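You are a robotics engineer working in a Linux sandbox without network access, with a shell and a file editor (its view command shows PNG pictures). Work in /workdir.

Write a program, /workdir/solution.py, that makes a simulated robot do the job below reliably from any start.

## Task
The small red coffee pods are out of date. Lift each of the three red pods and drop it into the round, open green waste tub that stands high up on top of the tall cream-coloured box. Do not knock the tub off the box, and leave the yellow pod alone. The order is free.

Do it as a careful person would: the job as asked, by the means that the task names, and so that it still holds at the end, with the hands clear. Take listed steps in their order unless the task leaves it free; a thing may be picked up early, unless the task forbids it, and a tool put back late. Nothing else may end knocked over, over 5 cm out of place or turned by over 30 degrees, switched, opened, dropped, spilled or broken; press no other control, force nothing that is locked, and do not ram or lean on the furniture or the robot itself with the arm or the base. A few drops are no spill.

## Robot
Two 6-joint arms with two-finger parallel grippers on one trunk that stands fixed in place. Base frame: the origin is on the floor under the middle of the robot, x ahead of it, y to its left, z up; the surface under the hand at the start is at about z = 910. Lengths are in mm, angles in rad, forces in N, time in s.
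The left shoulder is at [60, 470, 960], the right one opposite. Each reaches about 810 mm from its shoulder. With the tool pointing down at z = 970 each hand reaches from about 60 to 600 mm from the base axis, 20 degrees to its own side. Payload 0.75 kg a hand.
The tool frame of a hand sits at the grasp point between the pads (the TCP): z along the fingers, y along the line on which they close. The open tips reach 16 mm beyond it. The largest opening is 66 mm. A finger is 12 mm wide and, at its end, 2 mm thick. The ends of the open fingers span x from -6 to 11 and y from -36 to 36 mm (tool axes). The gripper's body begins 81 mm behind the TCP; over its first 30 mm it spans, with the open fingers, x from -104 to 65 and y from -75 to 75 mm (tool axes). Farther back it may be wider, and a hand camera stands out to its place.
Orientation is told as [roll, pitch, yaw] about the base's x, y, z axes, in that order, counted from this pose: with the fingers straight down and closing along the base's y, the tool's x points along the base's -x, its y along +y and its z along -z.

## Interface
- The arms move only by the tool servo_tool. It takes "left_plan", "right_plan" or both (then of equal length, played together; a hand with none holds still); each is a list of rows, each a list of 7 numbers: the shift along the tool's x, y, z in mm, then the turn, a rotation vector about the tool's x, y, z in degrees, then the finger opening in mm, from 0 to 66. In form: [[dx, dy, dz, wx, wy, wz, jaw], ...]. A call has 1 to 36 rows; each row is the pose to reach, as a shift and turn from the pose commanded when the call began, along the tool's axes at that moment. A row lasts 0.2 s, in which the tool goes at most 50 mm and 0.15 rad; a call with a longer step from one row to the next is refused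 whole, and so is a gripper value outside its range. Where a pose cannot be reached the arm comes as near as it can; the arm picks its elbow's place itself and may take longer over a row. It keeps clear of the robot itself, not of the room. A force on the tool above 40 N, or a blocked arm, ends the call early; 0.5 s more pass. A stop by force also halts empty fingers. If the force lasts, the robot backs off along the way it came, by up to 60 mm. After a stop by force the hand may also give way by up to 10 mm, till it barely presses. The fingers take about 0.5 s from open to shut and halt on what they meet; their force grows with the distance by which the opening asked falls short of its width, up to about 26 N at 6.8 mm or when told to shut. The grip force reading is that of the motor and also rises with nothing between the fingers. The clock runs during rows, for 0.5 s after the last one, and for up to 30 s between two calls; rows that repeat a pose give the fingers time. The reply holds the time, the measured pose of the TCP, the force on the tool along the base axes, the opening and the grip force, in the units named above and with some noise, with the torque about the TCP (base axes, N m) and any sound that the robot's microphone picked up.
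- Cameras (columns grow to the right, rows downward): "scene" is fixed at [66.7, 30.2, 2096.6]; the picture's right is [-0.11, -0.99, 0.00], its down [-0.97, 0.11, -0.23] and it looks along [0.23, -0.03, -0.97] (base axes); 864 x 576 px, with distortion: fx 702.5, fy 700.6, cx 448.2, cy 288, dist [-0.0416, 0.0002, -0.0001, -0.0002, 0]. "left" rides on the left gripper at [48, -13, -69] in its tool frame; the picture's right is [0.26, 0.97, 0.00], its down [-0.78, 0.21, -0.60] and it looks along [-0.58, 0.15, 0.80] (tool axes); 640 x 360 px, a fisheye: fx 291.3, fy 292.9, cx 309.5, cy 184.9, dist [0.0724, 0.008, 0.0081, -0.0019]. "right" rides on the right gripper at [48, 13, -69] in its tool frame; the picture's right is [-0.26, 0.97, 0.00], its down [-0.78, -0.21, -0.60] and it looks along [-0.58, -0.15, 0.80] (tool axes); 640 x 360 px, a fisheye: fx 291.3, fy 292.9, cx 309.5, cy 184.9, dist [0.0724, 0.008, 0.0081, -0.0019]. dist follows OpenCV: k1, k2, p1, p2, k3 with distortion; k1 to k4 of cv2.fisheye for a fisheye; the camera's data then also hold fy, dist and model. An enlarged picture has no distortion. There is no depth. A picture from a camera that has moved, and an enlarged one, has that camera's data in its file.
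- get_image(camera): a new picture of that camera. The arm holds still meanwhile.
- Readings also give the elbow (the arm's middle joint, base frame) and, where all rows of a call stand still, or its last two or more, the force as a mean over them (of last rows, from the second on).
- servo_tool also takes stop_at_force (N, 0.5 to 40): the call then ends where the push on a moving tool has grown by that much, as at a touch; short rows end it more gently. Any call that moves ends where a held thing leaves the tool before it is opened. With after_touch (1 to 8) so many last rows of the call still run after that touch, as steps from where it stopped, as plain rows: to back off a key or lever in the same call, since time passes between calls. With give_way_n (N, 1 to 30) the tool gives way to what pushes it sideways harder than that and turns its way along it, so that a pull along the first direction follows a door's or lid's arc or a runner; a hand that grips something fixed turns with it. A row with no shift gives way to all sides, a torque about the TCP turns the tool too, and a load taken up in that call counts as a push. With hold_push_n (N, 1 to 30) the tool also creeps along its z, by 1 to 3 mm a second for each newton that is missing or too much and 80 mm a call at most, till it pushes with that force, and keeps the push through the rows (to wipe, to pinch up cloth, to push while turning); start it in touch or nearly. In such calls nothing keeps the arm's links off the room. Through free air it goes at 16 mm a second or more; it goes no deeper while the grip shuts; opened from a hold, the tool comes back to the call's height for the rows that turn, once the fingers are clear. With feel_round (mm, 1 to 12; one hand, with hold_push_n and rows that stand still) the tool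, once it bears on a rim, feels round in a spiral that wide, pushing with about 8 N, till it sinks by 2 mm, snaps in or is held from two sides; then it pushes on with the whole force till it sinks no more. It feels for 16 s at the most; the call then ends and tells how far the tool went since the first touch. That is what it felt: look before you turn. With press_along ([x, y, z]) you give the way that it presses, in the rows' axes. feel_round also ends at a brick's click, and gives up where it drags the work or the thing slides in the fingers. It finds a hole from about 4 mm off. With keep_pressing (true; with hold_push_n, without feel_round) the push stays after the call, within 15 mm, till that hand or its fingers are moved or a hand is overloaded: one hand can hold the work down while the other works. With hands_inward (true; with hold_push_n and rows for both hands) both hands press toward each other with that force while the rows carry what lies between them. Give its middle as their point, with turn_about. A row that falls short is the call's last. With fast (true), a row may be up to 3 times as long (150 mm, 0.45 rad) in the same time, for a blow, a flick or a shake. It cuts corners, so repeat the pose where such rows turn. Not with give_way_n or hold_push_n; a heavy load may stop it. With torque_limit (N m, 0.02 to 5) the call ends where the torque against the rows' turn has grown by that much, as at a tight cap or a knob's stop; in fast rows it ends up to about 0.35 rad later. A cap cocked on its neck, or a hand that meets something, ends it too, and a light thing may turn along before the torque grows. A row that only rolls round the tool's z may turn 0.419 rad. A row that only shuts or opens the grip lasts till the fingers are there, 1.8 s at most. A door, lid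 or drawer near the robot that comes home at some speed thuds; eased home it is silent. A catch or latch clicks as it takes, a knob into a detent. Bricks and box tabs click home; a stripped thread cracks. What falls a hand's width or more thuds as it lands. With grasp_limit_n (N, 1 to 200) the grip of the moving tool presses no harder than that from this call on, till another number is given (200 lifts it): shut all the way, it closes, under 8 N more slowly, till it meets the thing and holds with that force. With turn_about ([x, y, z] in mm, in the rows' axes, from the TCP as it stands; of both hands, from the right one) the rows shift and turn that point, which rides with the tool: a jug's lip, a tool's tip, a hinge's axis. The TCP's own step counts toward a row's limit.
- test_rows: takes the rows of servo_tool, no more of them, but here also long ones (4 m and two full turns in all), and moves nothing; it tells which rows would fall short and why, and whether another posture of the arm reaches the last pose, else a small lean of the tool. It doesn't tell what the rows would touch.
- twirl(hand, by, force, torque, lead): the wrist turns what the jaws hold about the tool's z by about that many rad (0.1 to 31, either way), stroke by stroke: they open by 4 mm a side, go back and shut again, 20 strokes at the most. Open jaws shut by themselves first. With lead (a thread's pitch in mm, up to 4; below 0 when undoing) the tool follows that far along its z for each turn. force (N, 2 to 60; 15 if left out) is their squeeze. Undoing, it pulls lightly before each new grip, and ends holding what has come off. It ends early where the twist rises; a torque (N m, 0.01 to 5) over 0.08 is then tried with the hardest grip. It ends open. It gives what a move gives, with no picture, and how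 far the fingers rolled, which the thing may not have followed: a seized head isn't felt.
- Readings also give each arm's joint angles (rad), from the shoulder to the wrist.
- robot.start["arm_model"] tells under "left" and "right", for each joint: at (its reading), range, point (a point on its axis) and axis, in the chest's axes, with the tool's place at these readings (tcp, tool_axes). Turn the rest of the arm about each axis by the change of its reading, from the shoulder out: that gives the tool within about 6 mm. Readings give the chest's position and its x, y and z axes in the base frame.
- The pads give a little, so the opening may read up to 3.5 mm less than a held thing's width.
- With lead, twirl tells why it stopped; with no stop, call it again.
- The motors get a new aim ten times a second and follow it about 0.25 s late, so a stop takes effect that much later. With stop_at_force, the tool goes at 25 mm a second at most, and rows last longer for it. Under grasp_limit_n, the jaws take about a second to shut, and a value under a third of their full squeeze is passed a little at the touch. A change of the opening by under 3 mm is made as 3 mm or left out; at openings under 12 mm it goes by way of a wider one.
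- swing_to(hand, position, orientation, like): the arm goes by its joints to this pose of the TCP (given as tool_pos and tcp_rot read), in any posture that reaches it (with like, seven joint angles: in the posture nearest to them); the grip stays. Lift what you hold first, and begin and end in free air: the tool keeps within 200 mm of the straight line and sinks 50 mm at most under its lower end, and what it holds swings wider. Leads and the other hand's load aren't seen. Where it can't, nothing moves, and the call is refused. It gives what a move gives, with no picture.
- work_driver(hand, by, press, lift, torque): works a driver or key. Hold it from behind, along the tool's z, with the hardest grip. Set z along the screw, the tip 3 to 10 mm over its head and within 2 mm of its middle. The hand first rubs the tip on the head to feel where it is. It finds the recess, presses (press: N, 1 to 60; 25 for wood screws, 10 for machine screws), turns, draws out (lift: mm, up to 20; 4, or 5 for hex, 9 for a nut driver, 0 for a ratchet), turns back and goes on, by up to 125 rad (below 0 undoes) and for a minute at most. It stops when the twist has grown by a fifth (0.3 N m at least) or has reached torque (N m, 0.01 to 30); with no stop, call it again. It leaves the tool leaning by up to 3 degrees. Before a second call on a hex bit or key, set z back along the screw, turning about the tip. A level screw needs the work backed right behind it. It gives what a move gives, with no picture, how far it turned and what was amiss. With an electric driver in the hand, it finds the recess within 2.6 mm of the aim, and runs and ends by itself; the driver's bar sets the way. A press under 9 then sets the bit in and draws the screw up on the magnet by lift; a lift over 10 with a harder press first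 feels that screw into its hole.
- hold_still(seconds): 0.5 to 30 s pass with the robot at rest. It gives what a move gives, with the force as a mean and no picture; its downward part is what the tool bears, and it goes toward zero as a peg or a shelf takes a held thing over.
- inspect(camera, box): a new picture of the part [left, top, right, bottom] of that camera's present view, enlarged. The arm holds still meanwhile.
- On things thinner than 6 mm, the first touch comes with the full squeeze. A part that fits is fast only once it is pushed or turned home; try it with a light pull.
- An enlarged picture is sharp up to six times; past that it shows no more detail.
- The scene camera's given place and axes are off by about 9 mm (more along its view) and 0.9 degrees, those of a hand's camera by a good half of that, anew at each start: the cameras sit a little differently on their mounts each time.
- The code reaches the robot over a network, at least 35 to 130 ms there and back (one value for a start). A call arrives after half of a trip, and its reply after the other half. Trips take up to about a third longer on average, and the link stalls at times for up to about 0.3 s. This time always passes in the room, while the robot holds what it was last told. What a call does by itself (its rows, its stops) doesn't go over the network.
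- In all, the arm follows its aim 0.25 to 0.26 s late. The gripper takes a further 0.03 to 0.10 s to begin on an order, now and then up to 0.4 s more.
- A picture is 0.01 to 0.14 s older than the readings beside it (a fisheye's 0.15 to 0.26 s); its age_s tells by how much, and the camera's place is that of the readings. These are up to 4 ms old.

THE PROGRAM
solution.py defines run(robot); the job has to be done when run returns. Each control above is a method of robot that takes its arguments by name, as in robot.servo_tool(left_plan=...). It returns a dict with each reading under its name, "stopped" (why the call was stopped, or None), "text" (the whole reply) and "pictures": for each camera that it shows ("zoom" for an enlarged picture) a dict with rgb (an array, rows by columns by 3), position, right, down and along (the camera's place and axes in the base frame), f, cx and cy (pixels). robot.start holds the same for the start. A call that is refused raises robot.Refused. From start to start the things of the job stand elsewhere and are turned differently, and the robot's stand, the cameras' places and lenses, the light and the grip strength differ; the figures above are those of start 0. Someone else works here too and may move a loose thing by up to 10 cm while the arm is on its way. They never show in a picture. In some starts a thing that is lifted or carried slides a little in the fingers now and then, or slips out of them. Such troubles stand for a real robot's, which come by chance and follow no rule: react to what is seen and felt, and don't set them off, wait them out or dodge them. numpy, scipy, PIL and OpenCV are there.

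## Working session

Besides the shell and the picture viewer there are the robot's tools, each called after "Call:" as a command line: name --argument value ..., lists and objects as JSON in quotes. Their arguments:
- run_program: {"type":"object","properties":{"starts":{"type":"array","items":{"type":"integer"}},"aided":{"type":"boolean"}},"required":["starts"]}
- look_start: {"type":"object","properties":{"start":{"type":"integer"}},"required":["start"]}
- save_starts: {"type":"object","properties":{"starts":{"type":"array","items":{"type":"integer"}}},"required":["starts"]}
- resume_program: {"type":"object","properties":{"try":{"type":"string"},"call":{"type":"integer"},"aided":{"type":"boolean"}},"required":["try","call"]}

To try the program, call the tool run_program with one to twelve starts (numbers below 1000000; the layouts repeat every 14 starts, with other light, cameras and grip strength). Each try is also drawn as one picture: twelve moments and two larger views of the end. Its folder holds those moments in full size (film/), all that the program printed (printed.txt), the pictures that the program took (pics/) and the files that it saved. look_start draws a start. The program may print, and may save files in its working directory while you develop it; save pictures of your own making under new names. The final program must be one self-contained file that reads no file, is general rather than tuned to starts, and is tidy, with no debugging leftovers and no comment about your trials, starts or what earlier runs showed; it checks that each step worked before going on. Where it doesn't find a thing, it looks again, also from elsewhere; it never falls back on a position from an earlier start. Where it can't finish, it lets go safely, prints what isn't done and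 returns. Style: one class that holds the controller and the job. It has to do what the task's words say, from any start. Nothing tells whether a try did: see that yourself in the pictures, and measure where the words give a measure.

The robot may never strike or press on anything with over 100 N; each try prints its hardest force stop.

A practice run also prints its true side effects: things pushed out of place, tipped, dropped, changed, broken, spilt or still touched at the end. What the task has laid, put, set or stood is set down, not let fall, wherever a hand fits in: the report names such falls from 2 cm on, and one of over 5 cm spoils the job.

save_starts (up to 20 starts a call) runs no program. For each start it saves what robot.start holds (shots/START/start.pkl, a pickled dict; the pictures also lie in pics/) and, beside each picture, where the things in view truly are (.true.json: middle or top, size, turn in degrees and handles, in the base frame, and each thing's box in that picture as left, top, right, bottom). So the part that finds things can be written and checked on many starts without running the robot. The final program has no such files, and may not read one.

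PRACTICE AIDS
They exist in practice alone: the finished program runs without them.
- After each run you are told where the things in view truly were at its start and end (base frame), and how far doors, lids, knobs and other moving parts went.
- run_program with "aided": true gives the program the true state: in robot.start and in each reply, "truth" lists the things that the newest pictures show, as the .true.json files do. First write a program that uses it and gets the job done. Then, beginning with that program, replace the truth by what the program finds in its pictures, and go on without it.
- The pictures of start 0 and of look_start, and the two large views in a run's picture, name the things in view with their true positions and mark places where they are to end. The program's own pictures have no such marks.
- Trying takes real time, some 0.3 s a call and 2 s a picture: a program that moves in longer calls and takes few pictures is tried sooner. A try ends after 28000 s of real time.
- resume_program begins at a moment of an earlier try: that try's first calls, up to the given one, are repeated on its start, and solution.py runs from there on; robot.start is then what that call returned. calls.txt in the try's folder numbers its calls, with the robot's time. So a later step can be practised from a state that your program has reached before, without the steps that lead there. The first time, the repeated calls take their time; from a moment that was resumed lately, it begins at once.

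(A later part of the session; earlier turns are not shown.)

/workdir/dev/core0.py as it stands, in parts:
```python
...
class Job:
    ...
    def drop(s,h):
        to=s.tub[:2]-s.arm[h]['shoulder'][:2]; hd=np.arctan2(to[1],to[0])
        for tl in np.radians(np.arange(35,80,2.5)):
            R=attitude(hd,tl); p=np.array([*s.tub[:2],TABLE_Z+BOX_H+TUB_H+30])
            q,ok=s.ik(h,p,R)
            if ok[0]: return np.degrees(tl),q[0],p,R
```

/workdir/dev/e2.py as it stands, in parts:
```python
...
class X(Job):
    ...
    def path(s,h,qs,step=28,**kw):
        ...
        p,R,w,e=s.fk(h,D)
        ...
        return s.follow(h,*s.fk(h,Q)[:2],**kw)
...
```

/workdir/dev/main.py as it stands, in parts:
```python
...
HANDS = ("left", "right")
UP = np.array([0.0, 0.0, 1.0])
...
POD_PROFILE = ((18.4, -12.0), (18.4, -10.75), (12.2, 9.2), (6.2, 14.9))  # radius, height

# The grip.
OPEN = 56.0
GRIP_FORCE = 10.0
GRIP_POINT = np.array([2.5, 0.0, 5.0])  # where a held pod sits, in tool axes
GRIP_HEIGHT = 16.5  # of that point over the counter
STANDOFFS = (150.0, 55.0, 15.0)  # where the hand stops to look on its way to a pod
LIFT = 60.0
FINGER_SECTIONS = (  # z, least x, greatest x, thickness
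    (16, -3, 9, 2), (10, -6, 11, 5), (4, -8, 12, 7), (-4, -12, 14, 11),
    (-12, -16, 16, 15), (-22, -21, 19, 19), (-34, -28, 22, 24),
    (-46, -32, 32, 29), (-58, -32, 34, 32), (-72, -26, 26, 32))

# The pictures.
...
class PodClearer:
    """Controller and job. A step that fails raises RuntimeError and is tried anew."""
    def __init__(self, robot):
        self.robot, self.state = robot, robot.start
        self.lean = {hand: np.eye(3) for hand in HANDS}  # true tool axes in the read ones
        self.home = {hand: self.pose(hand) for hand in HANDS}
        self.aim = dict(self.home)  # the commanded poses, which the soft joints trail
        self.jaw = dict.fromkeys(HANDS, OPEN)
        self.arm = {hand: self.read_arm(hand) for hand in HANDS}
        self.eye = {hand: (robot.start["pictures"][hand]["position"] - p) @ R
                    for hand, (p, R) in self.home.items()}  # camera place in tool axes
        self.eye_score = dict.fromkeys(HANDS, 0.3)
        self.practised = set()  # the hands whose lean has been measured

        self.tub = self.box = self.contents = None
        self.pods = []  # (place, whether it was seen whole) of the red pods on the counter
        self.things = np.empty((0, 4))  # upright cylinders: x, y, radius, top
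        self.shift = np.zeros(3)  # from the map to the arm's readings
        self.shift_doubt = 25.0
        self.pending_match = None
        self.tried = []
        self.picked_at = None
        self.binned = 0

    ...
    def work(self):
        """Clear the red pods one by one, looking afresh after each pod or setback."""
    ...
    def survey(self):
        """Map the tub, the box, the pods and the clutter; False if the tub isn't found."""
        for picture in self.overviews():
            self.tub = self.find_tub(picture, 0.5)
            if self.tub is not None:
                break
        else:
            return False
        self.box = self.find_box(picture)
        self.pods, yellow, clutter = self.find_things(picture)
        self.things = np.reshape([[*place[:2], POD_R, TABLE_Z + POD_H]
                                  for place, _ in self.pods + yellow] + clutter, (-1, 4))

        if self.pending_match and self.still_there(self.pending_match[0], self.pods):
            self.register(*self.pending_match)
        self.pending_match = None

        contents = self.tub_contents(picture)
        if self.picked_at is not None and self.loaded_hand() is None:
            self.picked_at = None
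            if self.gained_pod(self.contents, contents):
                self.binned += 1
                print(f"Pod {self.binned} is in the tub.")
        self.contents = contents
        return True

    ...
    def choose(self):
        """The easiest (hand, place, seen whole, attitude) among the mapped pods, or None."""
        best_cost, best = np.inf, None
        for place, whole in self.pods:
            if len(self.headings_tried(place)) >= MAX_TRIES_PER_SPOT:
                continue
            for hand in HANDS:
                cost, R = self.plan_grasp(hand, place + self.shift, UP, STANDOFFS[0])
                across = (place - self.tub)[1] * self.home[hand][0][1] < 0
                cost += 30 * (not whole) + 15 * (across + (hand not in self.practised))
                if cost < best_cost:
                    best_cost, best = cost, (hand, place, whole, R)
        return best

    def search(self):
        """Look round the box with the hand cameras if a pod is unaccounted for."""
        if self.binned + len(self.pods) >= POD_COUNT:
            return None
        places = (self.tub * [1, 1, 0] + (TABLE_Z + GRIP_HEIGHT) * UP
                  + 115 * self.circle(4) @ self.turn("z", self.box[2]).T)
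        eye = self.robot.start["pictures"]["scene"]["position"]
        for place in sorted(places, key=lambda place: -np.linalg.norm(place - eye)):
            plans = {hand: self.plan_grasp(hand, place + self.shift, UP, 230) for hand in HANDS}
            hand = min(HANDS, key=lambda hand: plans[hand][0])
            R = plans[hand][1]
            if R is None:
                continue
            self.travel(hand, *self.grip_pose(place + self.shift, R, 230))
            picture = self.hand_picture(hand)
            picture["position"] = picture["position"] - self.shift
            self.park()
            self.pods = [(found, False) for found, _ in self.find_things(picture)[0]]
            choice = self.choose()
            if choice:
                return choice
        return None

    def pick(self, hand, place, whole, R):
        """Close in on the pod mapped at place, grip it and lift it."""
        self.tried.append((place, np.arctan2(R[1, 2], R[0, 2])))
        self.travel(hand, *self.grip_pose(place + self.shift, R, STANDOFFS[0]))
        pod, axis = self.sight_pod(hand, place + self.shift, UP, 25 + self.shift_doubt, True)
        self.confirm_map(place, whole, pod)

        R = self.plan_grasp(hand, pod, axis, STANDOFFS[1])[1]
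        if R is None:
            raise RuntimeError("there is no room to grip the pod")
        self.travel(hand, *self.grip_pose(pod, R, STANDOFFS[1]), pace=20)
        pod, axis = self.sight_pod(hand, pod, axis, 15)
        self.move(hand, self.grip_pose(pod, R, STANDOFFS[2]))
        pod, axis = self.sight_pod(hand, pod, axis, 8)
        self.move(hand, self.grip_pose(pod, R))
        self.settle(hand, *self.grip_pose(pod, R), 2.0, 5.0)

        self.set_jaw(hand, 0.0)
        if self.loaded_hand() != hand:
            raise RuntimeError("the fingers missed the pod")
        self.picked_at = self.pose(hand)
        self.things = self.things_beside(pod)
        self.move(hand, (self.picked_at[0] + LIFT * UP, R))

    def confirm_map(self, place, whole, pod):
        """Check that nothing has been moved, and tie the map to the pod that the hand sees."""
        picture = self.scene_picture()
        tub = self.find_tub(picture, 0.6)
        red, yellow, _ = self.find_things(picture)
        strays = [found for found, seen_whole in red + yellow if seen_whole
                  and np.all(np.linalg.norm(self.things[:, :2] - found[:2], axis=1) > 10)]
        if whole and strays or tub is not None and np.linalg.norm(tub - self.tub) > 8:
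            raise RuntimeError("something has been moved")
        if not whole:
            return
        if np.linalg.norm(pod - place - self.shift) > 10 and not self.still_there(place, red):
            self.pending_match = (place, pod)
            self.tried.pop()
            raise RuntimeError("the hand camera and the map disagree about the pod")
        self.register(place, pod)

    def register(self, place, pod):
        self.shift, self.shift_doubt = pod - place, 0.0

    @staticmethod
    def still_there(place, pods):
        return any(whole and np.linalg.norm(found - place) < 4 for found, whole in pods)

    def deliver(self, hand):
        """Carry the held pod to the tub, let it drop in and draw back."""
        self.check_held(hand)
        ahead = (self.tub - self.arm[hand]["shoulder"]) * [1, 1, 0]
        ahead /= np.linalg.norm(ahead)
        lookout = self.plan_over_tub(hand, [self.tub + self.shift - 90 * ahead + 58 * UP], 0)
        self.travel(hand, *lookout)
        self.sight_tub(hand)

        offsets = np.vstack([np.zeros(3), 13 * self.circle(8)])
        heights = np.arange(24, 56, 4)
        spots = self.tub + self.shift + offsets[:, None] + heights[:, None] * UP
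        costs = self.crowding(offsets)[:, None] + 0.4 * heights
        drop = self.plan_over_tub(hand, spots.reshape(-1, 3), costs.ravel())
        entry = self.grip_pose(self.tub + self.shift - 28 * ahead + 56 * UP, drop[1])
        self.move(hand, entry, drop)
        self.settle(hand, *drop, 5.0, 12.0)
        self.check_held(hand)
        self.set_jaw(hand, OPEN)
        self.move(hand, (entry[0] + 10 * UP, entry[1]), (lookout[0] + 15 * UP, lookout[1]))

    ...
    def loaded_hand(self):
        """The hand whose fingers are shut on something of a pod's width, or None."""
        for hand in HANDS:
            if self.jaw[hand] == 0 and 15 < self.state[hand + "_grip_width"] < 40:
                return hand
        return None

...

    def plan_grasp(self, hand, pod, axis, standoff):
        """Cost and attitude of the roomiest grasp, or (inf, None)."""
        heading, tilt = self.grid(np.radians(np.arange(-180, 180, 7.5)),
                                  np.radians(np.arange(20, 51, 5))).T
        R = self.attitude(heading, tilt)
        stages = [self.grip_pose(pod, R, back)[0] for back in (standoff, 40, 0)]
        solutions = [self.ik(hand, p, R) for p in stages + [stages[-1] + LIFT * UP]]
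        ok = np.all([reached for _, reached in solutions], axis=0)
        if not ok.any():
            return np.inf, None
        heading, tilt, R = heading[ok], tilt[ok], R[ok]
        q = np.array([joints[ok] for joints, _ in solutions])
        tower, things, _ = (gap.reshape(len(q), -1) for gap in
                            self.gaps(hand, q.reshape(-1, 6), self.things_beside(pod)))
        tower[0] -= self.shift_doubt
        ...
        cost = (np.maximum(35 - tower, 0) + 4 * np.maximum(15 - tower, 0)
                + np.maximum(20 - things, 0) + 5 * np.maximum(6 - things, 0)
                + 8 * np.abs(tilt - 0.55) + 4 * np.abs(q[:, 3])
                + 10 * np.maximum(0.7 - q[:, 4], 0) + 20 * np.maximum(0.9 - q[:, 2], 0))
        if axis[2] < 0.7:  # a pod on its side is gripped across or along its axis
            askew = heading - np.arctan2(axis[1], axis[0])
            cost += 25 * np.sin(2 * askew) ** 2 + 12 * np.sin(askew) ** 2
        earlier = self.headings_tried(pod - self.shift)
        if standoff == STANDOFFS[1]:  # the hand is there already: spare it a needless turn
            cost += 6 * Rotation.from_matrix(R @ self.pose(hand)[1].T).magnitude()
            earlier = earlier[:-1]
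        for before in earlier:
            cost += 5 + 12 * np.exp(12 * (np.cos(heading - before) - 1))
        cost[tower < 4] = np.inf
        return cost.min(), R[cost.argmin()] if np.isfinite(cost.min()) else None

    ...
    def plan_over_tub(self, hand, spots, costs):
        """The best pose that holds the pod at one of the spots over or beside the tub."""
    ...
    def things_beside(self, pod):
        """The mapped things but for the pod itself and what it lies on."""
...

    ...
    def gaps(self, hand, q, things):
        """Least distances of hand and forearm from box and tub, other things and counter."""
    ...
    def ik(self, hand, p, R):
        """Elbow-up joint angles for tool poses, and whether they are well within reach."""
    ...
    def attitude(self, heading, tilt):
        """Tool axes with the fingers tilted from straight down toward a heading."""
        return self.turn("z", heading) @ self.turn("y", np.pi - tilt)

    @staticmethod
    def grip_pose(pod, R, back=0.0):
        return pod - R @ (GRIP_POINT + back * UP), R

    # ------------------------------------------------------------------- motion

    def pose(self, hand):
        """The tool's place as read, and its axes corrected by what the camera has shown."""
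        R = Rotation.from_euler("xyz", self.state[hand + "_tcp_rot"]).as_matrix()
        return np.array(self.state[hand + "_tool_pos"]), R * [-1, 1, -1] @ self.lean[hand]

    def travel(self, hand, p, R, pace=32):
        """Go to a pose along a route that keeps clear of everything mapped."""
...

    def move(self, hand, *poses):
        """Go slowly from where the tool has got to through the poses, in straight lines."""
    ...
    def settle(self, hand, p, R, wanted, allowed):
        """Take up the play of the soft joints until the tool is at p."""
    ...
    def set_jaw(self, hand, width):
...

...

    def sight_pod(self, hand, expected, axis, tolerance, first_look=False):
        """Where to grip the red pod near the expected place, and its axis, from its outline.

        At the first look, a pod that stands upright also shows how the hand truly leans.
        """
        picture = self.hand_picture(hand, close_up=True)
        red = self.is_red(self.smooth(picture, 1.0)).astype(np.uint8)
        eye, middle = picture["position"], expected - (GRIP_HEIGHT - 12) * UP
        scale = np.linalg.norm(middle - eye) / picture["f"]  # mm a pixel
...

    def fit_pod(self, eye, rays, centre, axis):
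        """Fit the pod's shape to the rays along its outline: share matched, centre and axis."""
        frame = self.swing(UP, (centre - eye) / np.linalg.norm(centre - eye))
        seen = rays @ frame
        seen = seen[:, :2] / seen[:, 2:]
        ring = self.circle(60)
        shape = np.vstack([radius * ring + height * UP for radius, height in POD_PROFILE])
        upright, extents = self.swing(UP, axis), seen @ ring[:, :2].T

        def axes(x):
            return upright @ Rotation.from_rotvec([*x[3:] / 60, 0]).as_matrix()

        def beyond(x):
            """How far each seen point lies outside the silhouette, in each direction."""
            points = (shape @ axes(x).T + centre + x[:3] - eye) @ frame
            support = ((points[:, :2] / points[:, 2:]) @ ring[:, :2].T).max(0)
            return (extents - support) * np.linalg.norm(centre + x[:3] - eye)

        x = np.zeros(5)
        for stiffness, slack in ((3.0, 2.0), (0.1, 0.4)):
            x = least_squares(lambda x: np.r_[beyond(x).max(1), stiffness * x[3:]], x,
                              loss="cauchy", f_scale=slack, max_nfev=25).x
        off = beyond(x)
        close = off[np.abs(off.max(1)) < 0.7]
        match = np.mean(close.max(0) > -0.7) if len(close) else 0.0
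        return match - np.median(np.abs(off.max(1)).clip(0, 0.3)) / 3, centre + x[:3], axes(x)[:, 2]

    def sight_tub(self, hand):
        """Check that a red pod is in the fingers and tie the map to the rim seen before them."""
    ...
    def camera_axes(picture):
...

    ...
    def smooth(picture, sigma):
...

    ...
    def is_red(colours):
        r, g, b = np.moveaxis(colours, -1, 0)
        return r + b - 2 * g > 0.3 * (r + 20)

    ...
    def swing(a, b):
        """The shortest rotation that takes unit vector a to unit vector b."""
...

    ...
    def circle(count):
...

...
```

```bash
cd /workdir && cp dev/main.py dev/main_v1.py && python3 - <<'E'
s=open('dev/main.py').read()
def rep(a,b,n=1):
    global s
    assert s.count(a)==n,(a,s.count(a))
    s=s.replace(a,b)
def between(a,b,new):
    global s
    i=s.index(a); j=s.index(b,i)
    s=s[:i]+new+s[j:]

between("# The grip.","FINGER_SECTIONS",'''# The grip.
OPEN = 56.0
GRIP_FORCE = 10.0
GRIP_POINT = np.array([2.5, 0.0, 5.0])  # about where a held pod sits, in tool axes
GRIP_HEIGHT = 16.5  # of that point over the counter
TIP_CORNER = np.array([9.0, 0.0, 16.0])  # the lowest point of the tilted fingers
FIRM_WIDTH = 30.5  # a narrower grip holds a standing pod too high up on its taper
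LIFT = 60.0
FAR_VIEW, NEAR_VIEW, LAST_VIEW = np.array(  # from the grip to the pod at each look, tool axes
    [[-30.0, 0.0, 145.0], [0.0, 0.0, 55.0], [0.0, 0.0, 16.0]])
RIM_VIEW = np.array([18.0, 0.0, 105.0])  # from the held pod to the rim when looking at it
''')

rep('''        self.shift = np.zeros(3)  # from the map to the arm's readings
''','''        self.shift = np.zeros(3)  # from the map to the arm's readings, where the hand works
        self.counter_shift = np.zeros(3)  # the same down on the counter
''')
rep('''        self.pending_match = None

        contents''','''        self.pending_match, self.shift = None, self.counter_shift

        contents''')
rep('''                self.binned += 1
''','''                self.binned += 1
                self.tried.clear()
''')
rep("self.plan_grasp(hand, place + self.shift, UP, STANDOFFS[0])","self.plan_grasp(hand, place + self.shift, UP, FAR_VIEW)")
rep('''            plans = {hand: self.plan_grasp(hand, place + self.shift, UP, 230) for hand in HANDS}
''','''            plans = {hand: self.plan_grasp(hand, place + self.shift, UP, view) for hand in HANDS}
''')
rep('''        eye = self.robot.start["pictures"]["scene"]["position"]
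''','''        eye, view = self.robot.start["pictures"]["scene"]["position"], 1.6 * FAR_VIEW
''')
rep("self.grip_pose(place + self.shift, R, 230))","self.grip_pose(place + self.shift, R, view))")

between("    def pick(self","    def confirm_map",'''    def pick(self, hand, place, whole, R):
        """Close in on the pod mapped at place, grip it and lift it."""
        self.tried.append((place, np.arctan2(R[1, 2], R[0, 2])))
        self.jaw[hand] = OPEN
        self.travel(hand, *self.grip_pose(place + self.shift, R, FAR_VIEW))
        if self.state[hand + "_grip_width"] < OPEN - 5:
            raise RuntimeError("the fingers have not opened")
        pod, axis = self.spot_pod(hand, place)
        self.confirm_map(place, whole, pod)

        R = self.plan_grasp(hand, pod, axis, NEAR_VIEW)[1]
        if R is None:
            raise RuntimeError("there is no room to grip the pod")
        self.travel(hand, *self.grip_pose(pod, R, NEAR_VIEW), pace=20)
        pod, axis = self.track_pod(hand, pod, axis, 22)
        if whole:
            self.register(place, pod)
        self.things = self.things_beside(pod)
        self.grip(hand, pod, axis, R)
        self.picked_at = self.pose(hand)
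        self.move(hand, (self.picked_at[0] + LIFT * UP, R))

    def grip(self, hand, pod, axis, R):
        """Shut the fingers on the widest part of the pod, anew if they miss it."""
        for tries_left in (2, 1, 0):
            self.move(hand, self.grasp_pose(pod, axis, R, LAST_VIEW))
            pod, axis = self.track_pod(hand, pod, axis, 10)
            self.move(hand, self.grasp_pose(pod, axis, R))
            self.settle(hand, *self.grasp_pose(pod, axis, R), 1.5, 5.0)
            self.set_jaw(hand, 0.0)
            if self.loaded_hand() != hand:
                raise RuntimeError("the fingers missed the pod")
            if self.state[hand + "_grip_width"] > FIRM_WIDTH or axis[2] < 0.7 or not tries_left:
                return
            self.set_jaw(hand, OPEN)

''')
rep('''        self.shift, self.shift_doubt = pod - place, 0.0
''','''        self.shift = self.counter_shift = pod - place
        self.shift_doubt = 0.0
''')

between('''        ahead = (self.tub - self.arm''','''        offsets = np.vstack''','''        R = self.plan_over_tub(hand, [self.tub + self.shift + 36 * UP], 0)[1]
        lookout = self.grip_pose(self.tub + self.shift, R, RIM_VIEW)
        self.travel(hand, *lookout)
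        self.settle(hand, *lookout, 8.0, 30.0)
        self.sight_tub(hand)

''')
between('''        entry = self.grip_pose''','''        self.move(hand, entry, drop)''','''        entry = self.grip_pose(self.tub + self.shift + 35 * UP, drop[1], 35 * UP)
''')
rep('''(entry[0] + 10 * UP, entry[1]), (lookout[0] + 15 * UP, lookout[1]))''','''(entry[0] + 10 * UP, entry[1]), lookout)''')
rep("15 < self.state[hand","22 < self.state[hand")

rep("def plan_grasp(self, hand, pod, axis, standoff):","def plan_grasp(self, hand, pod, axis, view):")
rep('''        stages = [self.grip_pose(pod, R, back)[0] for back in (standoff, 40, 0)]
''','''        stages = [self.grasp_pose(pod, axis, R, back)[0] for back in (view, 40 * UP, 0)]
''')
rep("        if standoff == STANDOFFS[1]:  #","        if view is NEAR_VIEW:  #")

between("    @staticmethod\n    def grip_pose","    # ------------------------------------------------------------------- motion",'''    @staticmethod
    def grip_pose(pod, R, view=0.0):
        return pod - R @ (GRIP_POINT + view), R

    def grasp_pose(self, pod, axis, R, view=0.0):
        """The pose that puts the pads on the pod's flange, where a squeeze can't wedge it out."""
        ahead = np.cross(R[..., 1], UP)
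        if axis[2] < 0.7:
            return self.grip_pose(pod - 9 * (ahead @ axis)[..., None] * ahead, R, view)
        return pod - 4.5 * ahead + (1.5 - GRIP_HEIGHT) * UP - R @ (TIP_CORNER + view), R

''')

between("    def sight_pod","    def fit_pod",'''    def spot_pod(self, hand, place):
        """Place and axis of the mapped pod, told from its neighbours by how they stand.

        A pod that stands upright also shows how the hand truly leans.
        """
        expected = place + self.shift
        seen = self.see_pods(hand, expected, 130, [UP, *(0.96 * self.circle(8) - 0.28 * UP)])
        places = np.array([pod for pod, _, _ in seen])
        mapped = np.array([pod for pod, _ in self.pods]) - place
        misfit = np.linalg.norm((places - places[:, None])[:, :, None] - mapped, axis=-1)
        misfit = misfit.min(2).clip(0, 30).sum(1) + np.linalg.norm(places - expected, axis=1)
        pod, axis, match = seen[misfit.argmin()]
        if np.linalg.norm(pod - expected) > 35 + self.shift_doubt:
            raise RuntimeError("the pod is not where it was")
        if match > 0.8 and axis[2] > 0.985:
            p, R = self.pose(hand)
            level = self.swing(axis, UP)
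            self.lean[hand] = self.lean[hand] @ R.T @ level @ R
            self.practised.add(hand)
            return p + level @ (pod - p), UP
        return pod, axis

    def track_pod(self, hand, expected, axis, tolerance):
        """Place and axis of a pod that was seen a moment ago."""
        seen = self.see_pods(hand, expected, tolerance + 12, [axis])
        pod, axis, _ = min(seen, key=lambda fit: np.linalg.norm(fit[0] - expected))
        if np.linalg.norm(pod - expected) > tolerance:
            raise RuntimeError("the pod is not where it was")
        return pod, axis

    def see_pods(self, hand, around, reach, axes):
        """(place, axis, match) of the red pods before the hand, trying each of the axes."""
        picture = self.hand_picture(hand, close_up=True)
        eye, seen = picture["position"], []
        for guess, rays in self.red_patches(picture):
            if np.linalg.norm(guess - around) > reach + 0.2 * np.linalg.norm(around - eye):
                continue
            best = (0, None, None)
            for index, axis in enumerate(axes):
                match, centre, found = self.fit_pod(eye, rays, guess, axis)
                match -= 0.25 * (found @ axis < (0.985 if axis[2] > 0.7 else 0.8)) + 0.1 * (index > 0)
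                best = max(best, (match, centre, found), key=lambda fit: fit[0])
                if best[0] > 0.88:
                    break
            match, centre, axis = best
            if match > 0.5:
                lowest = min(height * axis[2] - radius * np.hypot(*axis[:2]) * (abs(axis[2]) < 0.9)
                             for radius, height in POD_PROFILE)
                seen.append((centre + (lowest + GRIP_HEIGHT) * UP, axis, match))
        if not seen:
            raise RuntimeError("the hand camera shows no red pod near the expected place")
        return seen

    def red_patches(self, picture):
        """For each round red patch: where a pod of that size would be, and its outline's rays."""
        red = self.is_red(self.smooth(picture, 1.0)).astype(np.uint8)
        contours = cv2.findContours(red, cv2.RETR_EXTERNAL, cv2.CHAIN_APPROX_NONE)[0]
        contours = [contour for contour in contours if len(contour) > 100]
        red = cv2.drawContours(np.zeros_like(red), contours, -1, 1, cv2.FILLED)
        depth = cv2.distanceTransform(np.pad(red, 1), cv2.DIST_L2, cv2.DIST_MASK_PRECISE)[1:-1, 1:-1]

        def rays(pixels):
            local = (pixels - [picture["cx"], picture["cy"]]) / picture["f"]
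            return np.c_[local, np.ones(len(local))] @ self.camera_axes(picture)

        for _ in range(6):
            _, radius, _, middle = cv2.minMaxLoc(depth)
            if radius < 18:
                return
            outline = np.vstack(contours)[:, 0]
            inside = np.all((outline > 0) & (outline < np.subtract(red.shape[::-1], 1)), axis=1)
            outline = outline[inside & (np.linalg.norm(outline - middle, axis=1) < 1.9 * radius)]
            if len(outline) > 60:
                yield (picture["position"] + rays(np.array([middle]))[0] * picture["f"] * 14 / radius,
                       rays(outline[::len(outline) // 160 + 1]))
            depth = cv2.circle(depth.copy(), middle, int(1.25 * radius), 0, cv2.FILLED)

''')
rep("        return r + b - 2 * g > 0.3 * (r + 20)","        return (r + b - 2 * g > 0.3 * (r + 20)) & (r > b)")
open('dev/main.py','w').write(s)
E
cat > dev/recon.py <<'E'
"""Rebuild the inputs of every hand-camera look of earlier runs -> dev/looks.pkl"""
import sys,glob,re,json,pickle,cv2,numpy as np
from scipy.spatial.transform import Rotation as Rot
def vec(t): return np.array([float(x) for x in t.strip('[] ').split()])
def vs(l): return [vec(t) for t in re.findall(r'\[[-\d. ]+\]',l)]
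def att(h,t): return Rot.from_euler('z',h,degrees=True).as_matrix()@Rot.from_euler('y',180-t,degrees=True).as_matrix()
out=[]
for d in sys.argv[1:]:
    z=sorted(glob.glob(d+'/pics/*zoom.png')); k=0; fits=[]; lean={}; eye={}; M={}
    for l in open(d+'/printed.txt'):
        if l.startswith('SURVEY'):
            shift=vs(l)[-1]; pods=[np.array([float(a),float(b),926.5]) for a,b in re.findall(r'array\(\[ *([-\d.]+) *, *([-\d.]+) *\]\)',l)]
        elif l.startswith('PICK'):
            hand=l.split()[1]; place=vs(l)[0]; h,t=map(float,re.search(r'heading (\S+) tilt (\S+)',l).groups()); stage=0; exp=place+shift; axis=np.array([0,0,1.])
        elif l.startswith('   t'):
            v=vs(l); p=v[0]+v[1]; rerr=v[2]
        elif l.startswith('     fit'): fits.append((float(l.split()[1]),*vs(l)))
        elif l.startswith('  pod') or re.match('Looking again: (the pod is not where|the red thing|the hand camera shows no red)',l):
            j=json.load(open(z[k][:-3]+'json')); A=np.array([j['right'],j['down'],j['along']])
            L=lean.get(hand,np.eye(3))
            if stage==0 and hand not in M: M[hand]=A@(Rot.from_rotvec(rerr,degrees=True).as_matrix()@att(h,t)@L.T)
            Rr=A.T@M[hand]; R=Rr@L; A2=M[hand]@R.T
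            if l.startswith('  pod'): eye[hand]=vs(l)[3]
            pos=p+R@eye[hand] if hand in eye else np.array(j['position'])
            pic=dict(position=pos,right=A2[0],down=A2[1],along=A2[2],f=j['f'],cx=j['cx'],cy=j['cy'])
            best=max(fits,key=lambda f:f[0]) if fits else None
            out.append(dict(file=z[k],pic=pic,stage=stage,exp=exp,axis=axis,place=place,pods=pods,shift=shift,old=best,ok=l.startswith('  pod')))
            if l.startswith('  pod'):
                exp=vs(l)[0]; lean[hand]=Rot.from_rotvec(vs(l)[2],degrees=True).as_matrix(); axis=best[2]/np.linalg.norm(best[2])
                if stage==0 and axis[2]>0.985: axis=np.array([0,0,1.])
            k+=1; fits=[]; stage+=1
pickle.dump(out,open('dev/looks.pkl','wb')); print(len(out))
E
python3 dev/recon.py runs/006_start4 runs/007_start*
cat > dev/tl.py <<'E'
import sys,pickle,cv2,time,numpy as np
sys.path.insert(0,'dev'); from main import *
np.set_printoptions(precision=1,suppress=True,linewidth=200)
class T(PodClearer):
    def __init__(s): s.lean={'left':np.eye(3)}; s.practised=set(); s.shift_doubt=0
    def hand_picture(s,*a,**k): return s.pic
    def pose(s,h): return s.pic['position'],np.eye(3)
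    def see_pods(s,*a):
        s.seen=[]; s.seen=super().see_pods(*a); return s.seen
n=0;t0=time.time();ds=[]
for L in pickle.load(open('dev/looks.pkl','rb')):
    s=T(); s.pic=dict(L['pic'],rgb=cv2.imread(L['file'])[...,::-1]); s.shift=L['shift']; s.pods=[(p,True) for p in L['pods']] or [(L['place'],True)]
    s.shift_doubt=25*(not L['shift'].any())
    try:
        pod,ax=s.spot_pod('left',L['place']) if L['stage']==0 else s.track_pod('left',L['exp'],L['axis'],(22,10)[L['stage']-1]); r='ok'
    except RuntimeError as e: r=str(e)[:22]
    old=L['old']
    if L['ok'] and r=='ok':
        q=min(s.seen,key=lambda f:np.linalg.norm(f[0]-pod)); d=q[0]-old[1]-4.5*UP
        ds.append((L['stage'],np.linalg.norm(d)))
        if np.linalg.norm(d)<(4,2,1.2)[L['stage']] and q[2]>old[0]-0.08: continue
    print(L['file'][5:].replace('/pics',''),L['stage'],'old',L['ok'],old and old[0],'|',r,[(q[0]-L['exp'],round(q[1][2],2),round(q[2],2)) for q in s.seen].__repr__().replace('array','').replace('np.float64',''), pod-L['exp'] if r=='ok' else '')
ds=np.array(ds); print([np.median(ds[ds[:,0]==k,1]).round(2) for k in range(3)],time.time()-t0)
E
python3 dev/tl.py
```

```text
183
007_start17/006_zoom.png 1 old False 0.7 | the pod is not where i [(([ 16.7, -34.9,   3.4]), (1.0), (0.95))] 
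007_start17/073_zoom.png 0 old False 0.5 | ok [(([  6.1,   8.9, -13.7]), (0.99), (0.93)), (([-40.8,  -0.8, -18.3]), (0.99), (0.87))] [-8.1 -8.5  5.8]
007_start17/079_zoom.png 0 old False 0.65 | ok [(([ 11.4, -16.4,  22.3]), (1.0), (0.67)), (([58.3, -8.7, 24.7]), (1.0), (0.83))] [ 11.4 -16.4  22.3]
007_start17/086_zoom.png 0 old False 0.52 | ok [(([  6. ,   8.5, -14. ]), (0.99), (0.92)), (([-40. ,  -1.2, -18.6]), (0.95), (0.62))] [ -7.7 -13.9   9.2]
007_start17/095_zoom.png 1 old False 0.55 | ok [(([-3.2,  0.1,  3.1]), (1.0), (0.83)), (([45.3,  7.8,  1.9]), (1.0), (0.8))] [-3.2  0.1  3.1]
007_start17/100_zoom.png 0 old False 0.58 | ok [(([-1.7, -6.7,  5.3]), (1.0), (0.81)), (([45.9,  2.3,  4.3]), (1.0), (0.67))] [-1.3 -5.4  6.9]
007_start17/106_zoom.png 0 old False 0.35 | the pod is not where i [(([-42.8,  22.5, -34.4]), (0.98), (0.63))] 
007_start19/007_zoom.png 1 old False 0.58 | the pod is not where i [(([52.6, 10.3, -0.2]), (1.0), (0.92)), (([ 32.6, -53.9,   2.2]), (1.0), (0.96))] 
007_start19/077_zoom.png 0 old True 0.93 | ok [(([-5.4, -6. , -7.4]), (-0.25), (0.84))] [-5.4 -6.  -7.4]
007_start19/080_zoom.png 1 old True 0.93 | ok [(([-7.8,  4.9, -6.7]), (-0.25), (0.83)), (([ 13.7,   6.7, -26.8]), (-0.23), (0.6))] [-7.8  4.9 -6.7]
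007_start19/082_zoom.png 2 old True 0.94 | ok [(([-0.5,  0.4,  0.2]), (-0.29), (0.93))] [-0.5  0.4  0.2]
007_start20/004_zoom.png 0 old False 0.95 | ok [(([-22.1, -11.1, -12.2]), (1.0), (0.83)), (([  6.9,  46.2, -16. ]), (1.0), (0.95))] [-11.3  -4.7   1.2]
007_start20/016_zoom.png 2 old True 0.9 | ok [(([ 0.5, -1.2, -0.3]), (1.0), (0.9))] [ 0.5 -1.2 -0.3]
007_start20/045_zoom.png 0 old False 0.6 | ok [(([-19.2,   6.7, -15.9]), (1.0), (0.93)), (([-33.5, -54.8, -73.4]), (0.33), (0.52))] [-17.2  -0.5  -6.6]
007_start20/050_zoom.png 0 old False None | the hand camera shows  [] 
007_start20/057_zoom.png 0 old False None | the hand camera shows  [] 
007_start20/064_zoom.png 0 old False 0.6 | ok [(([-19.4,   5.5, -16. ]), (1.0), (0.94))] [-14.8   1.3 -10.6]
007_start20/068_zoom.png 0 old False None | the hand camera shows  [] 
007_start20/074_zoom.png 0 old False None | the hand camera shows  [] 
007_start20/137_zoom.png 0 old False 0.48 | the hand camera shows  [] 
007_start20/145_zoom.png 0 old False 0.52 | the hand camera shows  [] 
007_start20/152_zoom.png 0 old False None | the hand camera shows  [] 
007_start20/160_zoom.png 0 old False None | the hand camera shows  [] 
007_start20/168_zoom.png 0 old False 0.32 | the pod is not where i [(([  46.8, -137.7,   87.9]), (-0.13), (0.72))] 
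007_start20/177_zoom.png 0 old False None | the hand camera shows  [] 
007_start20/186_zoom.png 0 old False None | the pod is not where i [(([ -7.2, -10.4, 108.2]), (0.99), (0.57))] 
007_start20/195_zoom.png 0 old False 0.28 | the hand camera shows  [] 
007_start21/071_zoom.png 0 old True 0.94 | ok [(([-0.7, -0.1, -2.8]), (-0.25), (0.83))] [-0.7 -0.1 -2.8]
007_start21/074_zoom.png 1 old True 0.97 | ok [(([11.8,  8.2, -1.7]), (-0.27), (0.95))] [11.8  8.2 -1.7]
007_start21/077_zoom.png 2 old True 0.98 | ok [(([-0.4,  0. ,  1.5]), (-0.24), (0.98))] [-0.4  0.   1.5]
007_start22/033_zoom.png 1 old False None | the hand camera shows  [] 
007_start22/042_zoom.png 1 old False 0.38 | ok [(([-1.6,  2. , -0.2]), (1.0), (0.91)), (([ -3.9, -43. ,   0.2]), (1.0), (0.67))] [-1.6  2.  -0.2]
007_start23/041_zoom.png 1 old False 0.3 | the hand camera shows  [] 
007_start23/076_zoom.png 2 old False 0.65 | the pod is not where i [(([ -5.9, -20. ,  -3.2]), (0.95), (0.65))] 
007_start24/004_zoom.png 0 old False 0.95 | ok [(([-32.5,  19.3,  -4.1]), (1.0), (0.67)), (([-38.3, -71.5,  -4.4]), (1.0), (0.96)), (([50.8, -9.8, -5.8]), (1.0), (0.95))] [-32.5  19.3  -4.1]
007_start25/071_zoom.png 0 old False 0.28 | the pod is not where i [(([-25.9, -28. , -80.1]), (-0.21), (0.78))] 
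007_start25/078_zoom.png 0 old False 0.9 | the pod is not where i [(([-60.3, -24.2, -63.5]), (-0.08), (0.78))] 
007_start25/084_zoom.png 0 old False None | the pod is not where i [(([-27.7,  16.5, -84.4]), (-0.2), (0.54))] 
007_start25/090_zoom.png 0 old False 0.93 | the pod is not where i [(([-43.4, -41.8, -64.2]), (-0.26), (0.81))] 
[np.float64(0.63), np.float64(0.57), np.float64(0.54)] 17.228206872940063
```

```bash
cd /workdir && cat > dev/dbg.py <<'E'

import pickle
np.set_printoptions(precision=1, suppress=True, linewidth=220)
_say = print
def log(*a):
    with open('debug.txt', 'a') as f: _say(*a, file=f)
def print(*a):
    log(*a); _say(*a)
def deg(R): return Rotation.from_matrix(R).as_rotvec(degrees=True)
class Dbg(PodClearer):
    n = 0
    def follow(s, hand, places, axes, pace):
        try: super().follow(hand, places, axes, pace)
        finally:
            p, R = s.pose(hand); q = s.ik(hand, p, R)[0]
            log('   t', s.state['time_s'], hand[0], 'to', places[-1], 'err', p - places[-1], deg(R @ axes[-1].T), 'F', s.state[hand + '_wrist_force'], 'w', s.state[hand + '_grip_width'], 'gaps', np.array(s.gaps(hand, q, s.things)).ravel(), 'q3 %.2f' % q[0, 2])
    def set_jaw(s, hand, w):
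        super().set_jaw(hand, w); log('   jaw', w, s.state[hand + '_grip_width'], s.state[hand + '_finger_force'])
    def see_pods(s, hand, around, *a):
        r = super().see_pods(hand, around, *a)
        for p, ax, m in r: log('     fit %.2f' % m, p - around, ax * 57.3)
        return r
    def spot_pod(s, hand, place):
        e = place + s.shift
        r = super().spot_pod(hand, place); log('  pod', r[0], 'dev', r[0] - e, 'lean', deg(s.lean[hand]), 'eye', s.eye[hand], '%.2f' % s.eye_score[hand]); return r
    def track_pod(s, hand, e, *a):
        r = super().track_pod(hand, e, *a); log('  pod', r[0], 'dev', r[0] - e, 'eye', s.eye[hand], '%.2f' % s.eye_score[hand]); return r
    def optimise(s, score, spread, *a):
        r = PodClearer.optimise(score, spread, *a)
        if len(spread) == 5: log('  rim', r[0][:3], r[0][3:] * 57.3, '%.2f' % r[1], 'shift', s.shift, 'new', s.shift + r[0][:3])
        return r
    def hand_picture(s, hand, close_up=False):
        pic = super().hand_picture(hand, close_up)
        if not close_up:
            s.n += 1
            pickle.dump(dict(pic=pic, pose=s.pose(hand), tub=s.tub, shift=s.shift), open('tub%d.pkl' % s.n, 'wb'))
        return pic
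    def survey(s):
        r = super().survey(); log('SURVEY', s.tub, s.box * [1, 1, 57.3], [(p[:2], bool(w)) for p, w in s.pods], 'shift', s.shift, 'red', s.is_red(s.contents).sum() * 4); return r
    def pick(s, hand, place, whole, R):
        log('PICK', hand, place); super().pick(hand, place, whole, R)
    def grip(s, hand, pod, axis, R):
        log('GRIP', hand, pod - s.shift - s.tub * [1, 1, 0], 'heading %.0f tilt %.0f' % (np.degrees(np.arctan2(R[1, 2], R[0, 2])), np.degrees(np.arccos(-R[2, 2]))), 'upright' if axis[2] > 0.7 else 'lying'); super().grip(hand, pod, axis, R)
def run(robot):
    open('debug.txt', 'w').close()
    Dbg(robot).work()
E
cat > dev/grips.py <<'E'
import re,sys
for d in sys.argv[1:]:
    print('==',d,end='')
    holding=False
    for l in open(d+'/debug.txt'):
        l=l.rstrip()
        if l.startswith('GRIP'): print('\n ',re.sub(r'\s+',' ',l[5:]).replace('heading','h').replace('tilt','t'),end=' |')
        elif l.startswith('   jaw 0.0'): print(' J'+l.split()[2],end=''); holding=True
        elif l.startswith('   jaw'): holding=False; print(' open',end='')
        elif l.startswith('   t') and holding: print(' '+re.search(r' w ([\d.]+)',l).group(1),end=''); last=l
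        elif l.startswith('  rim'): print(' rim',re.search(r'\] ([\d.]+) shift',l).group(1),re.sub(r'\s+',' ',l.split('new')[1]),end='')
        elif 'held thing' in l: holding=False; print(' SLIP',re.search(r'row \d+',l).group(0),end='')
        elif l.startswith('Looking'): print(' !'+l[15:50],end='')
        elif re.match('Pod|Done|Not',l): print(' '+l[:8 if l[0]!='P' else 5],end='')
    print()
E
cat dev/main.py dev/dbg.py > solution.py
```

```text
(no output)
```

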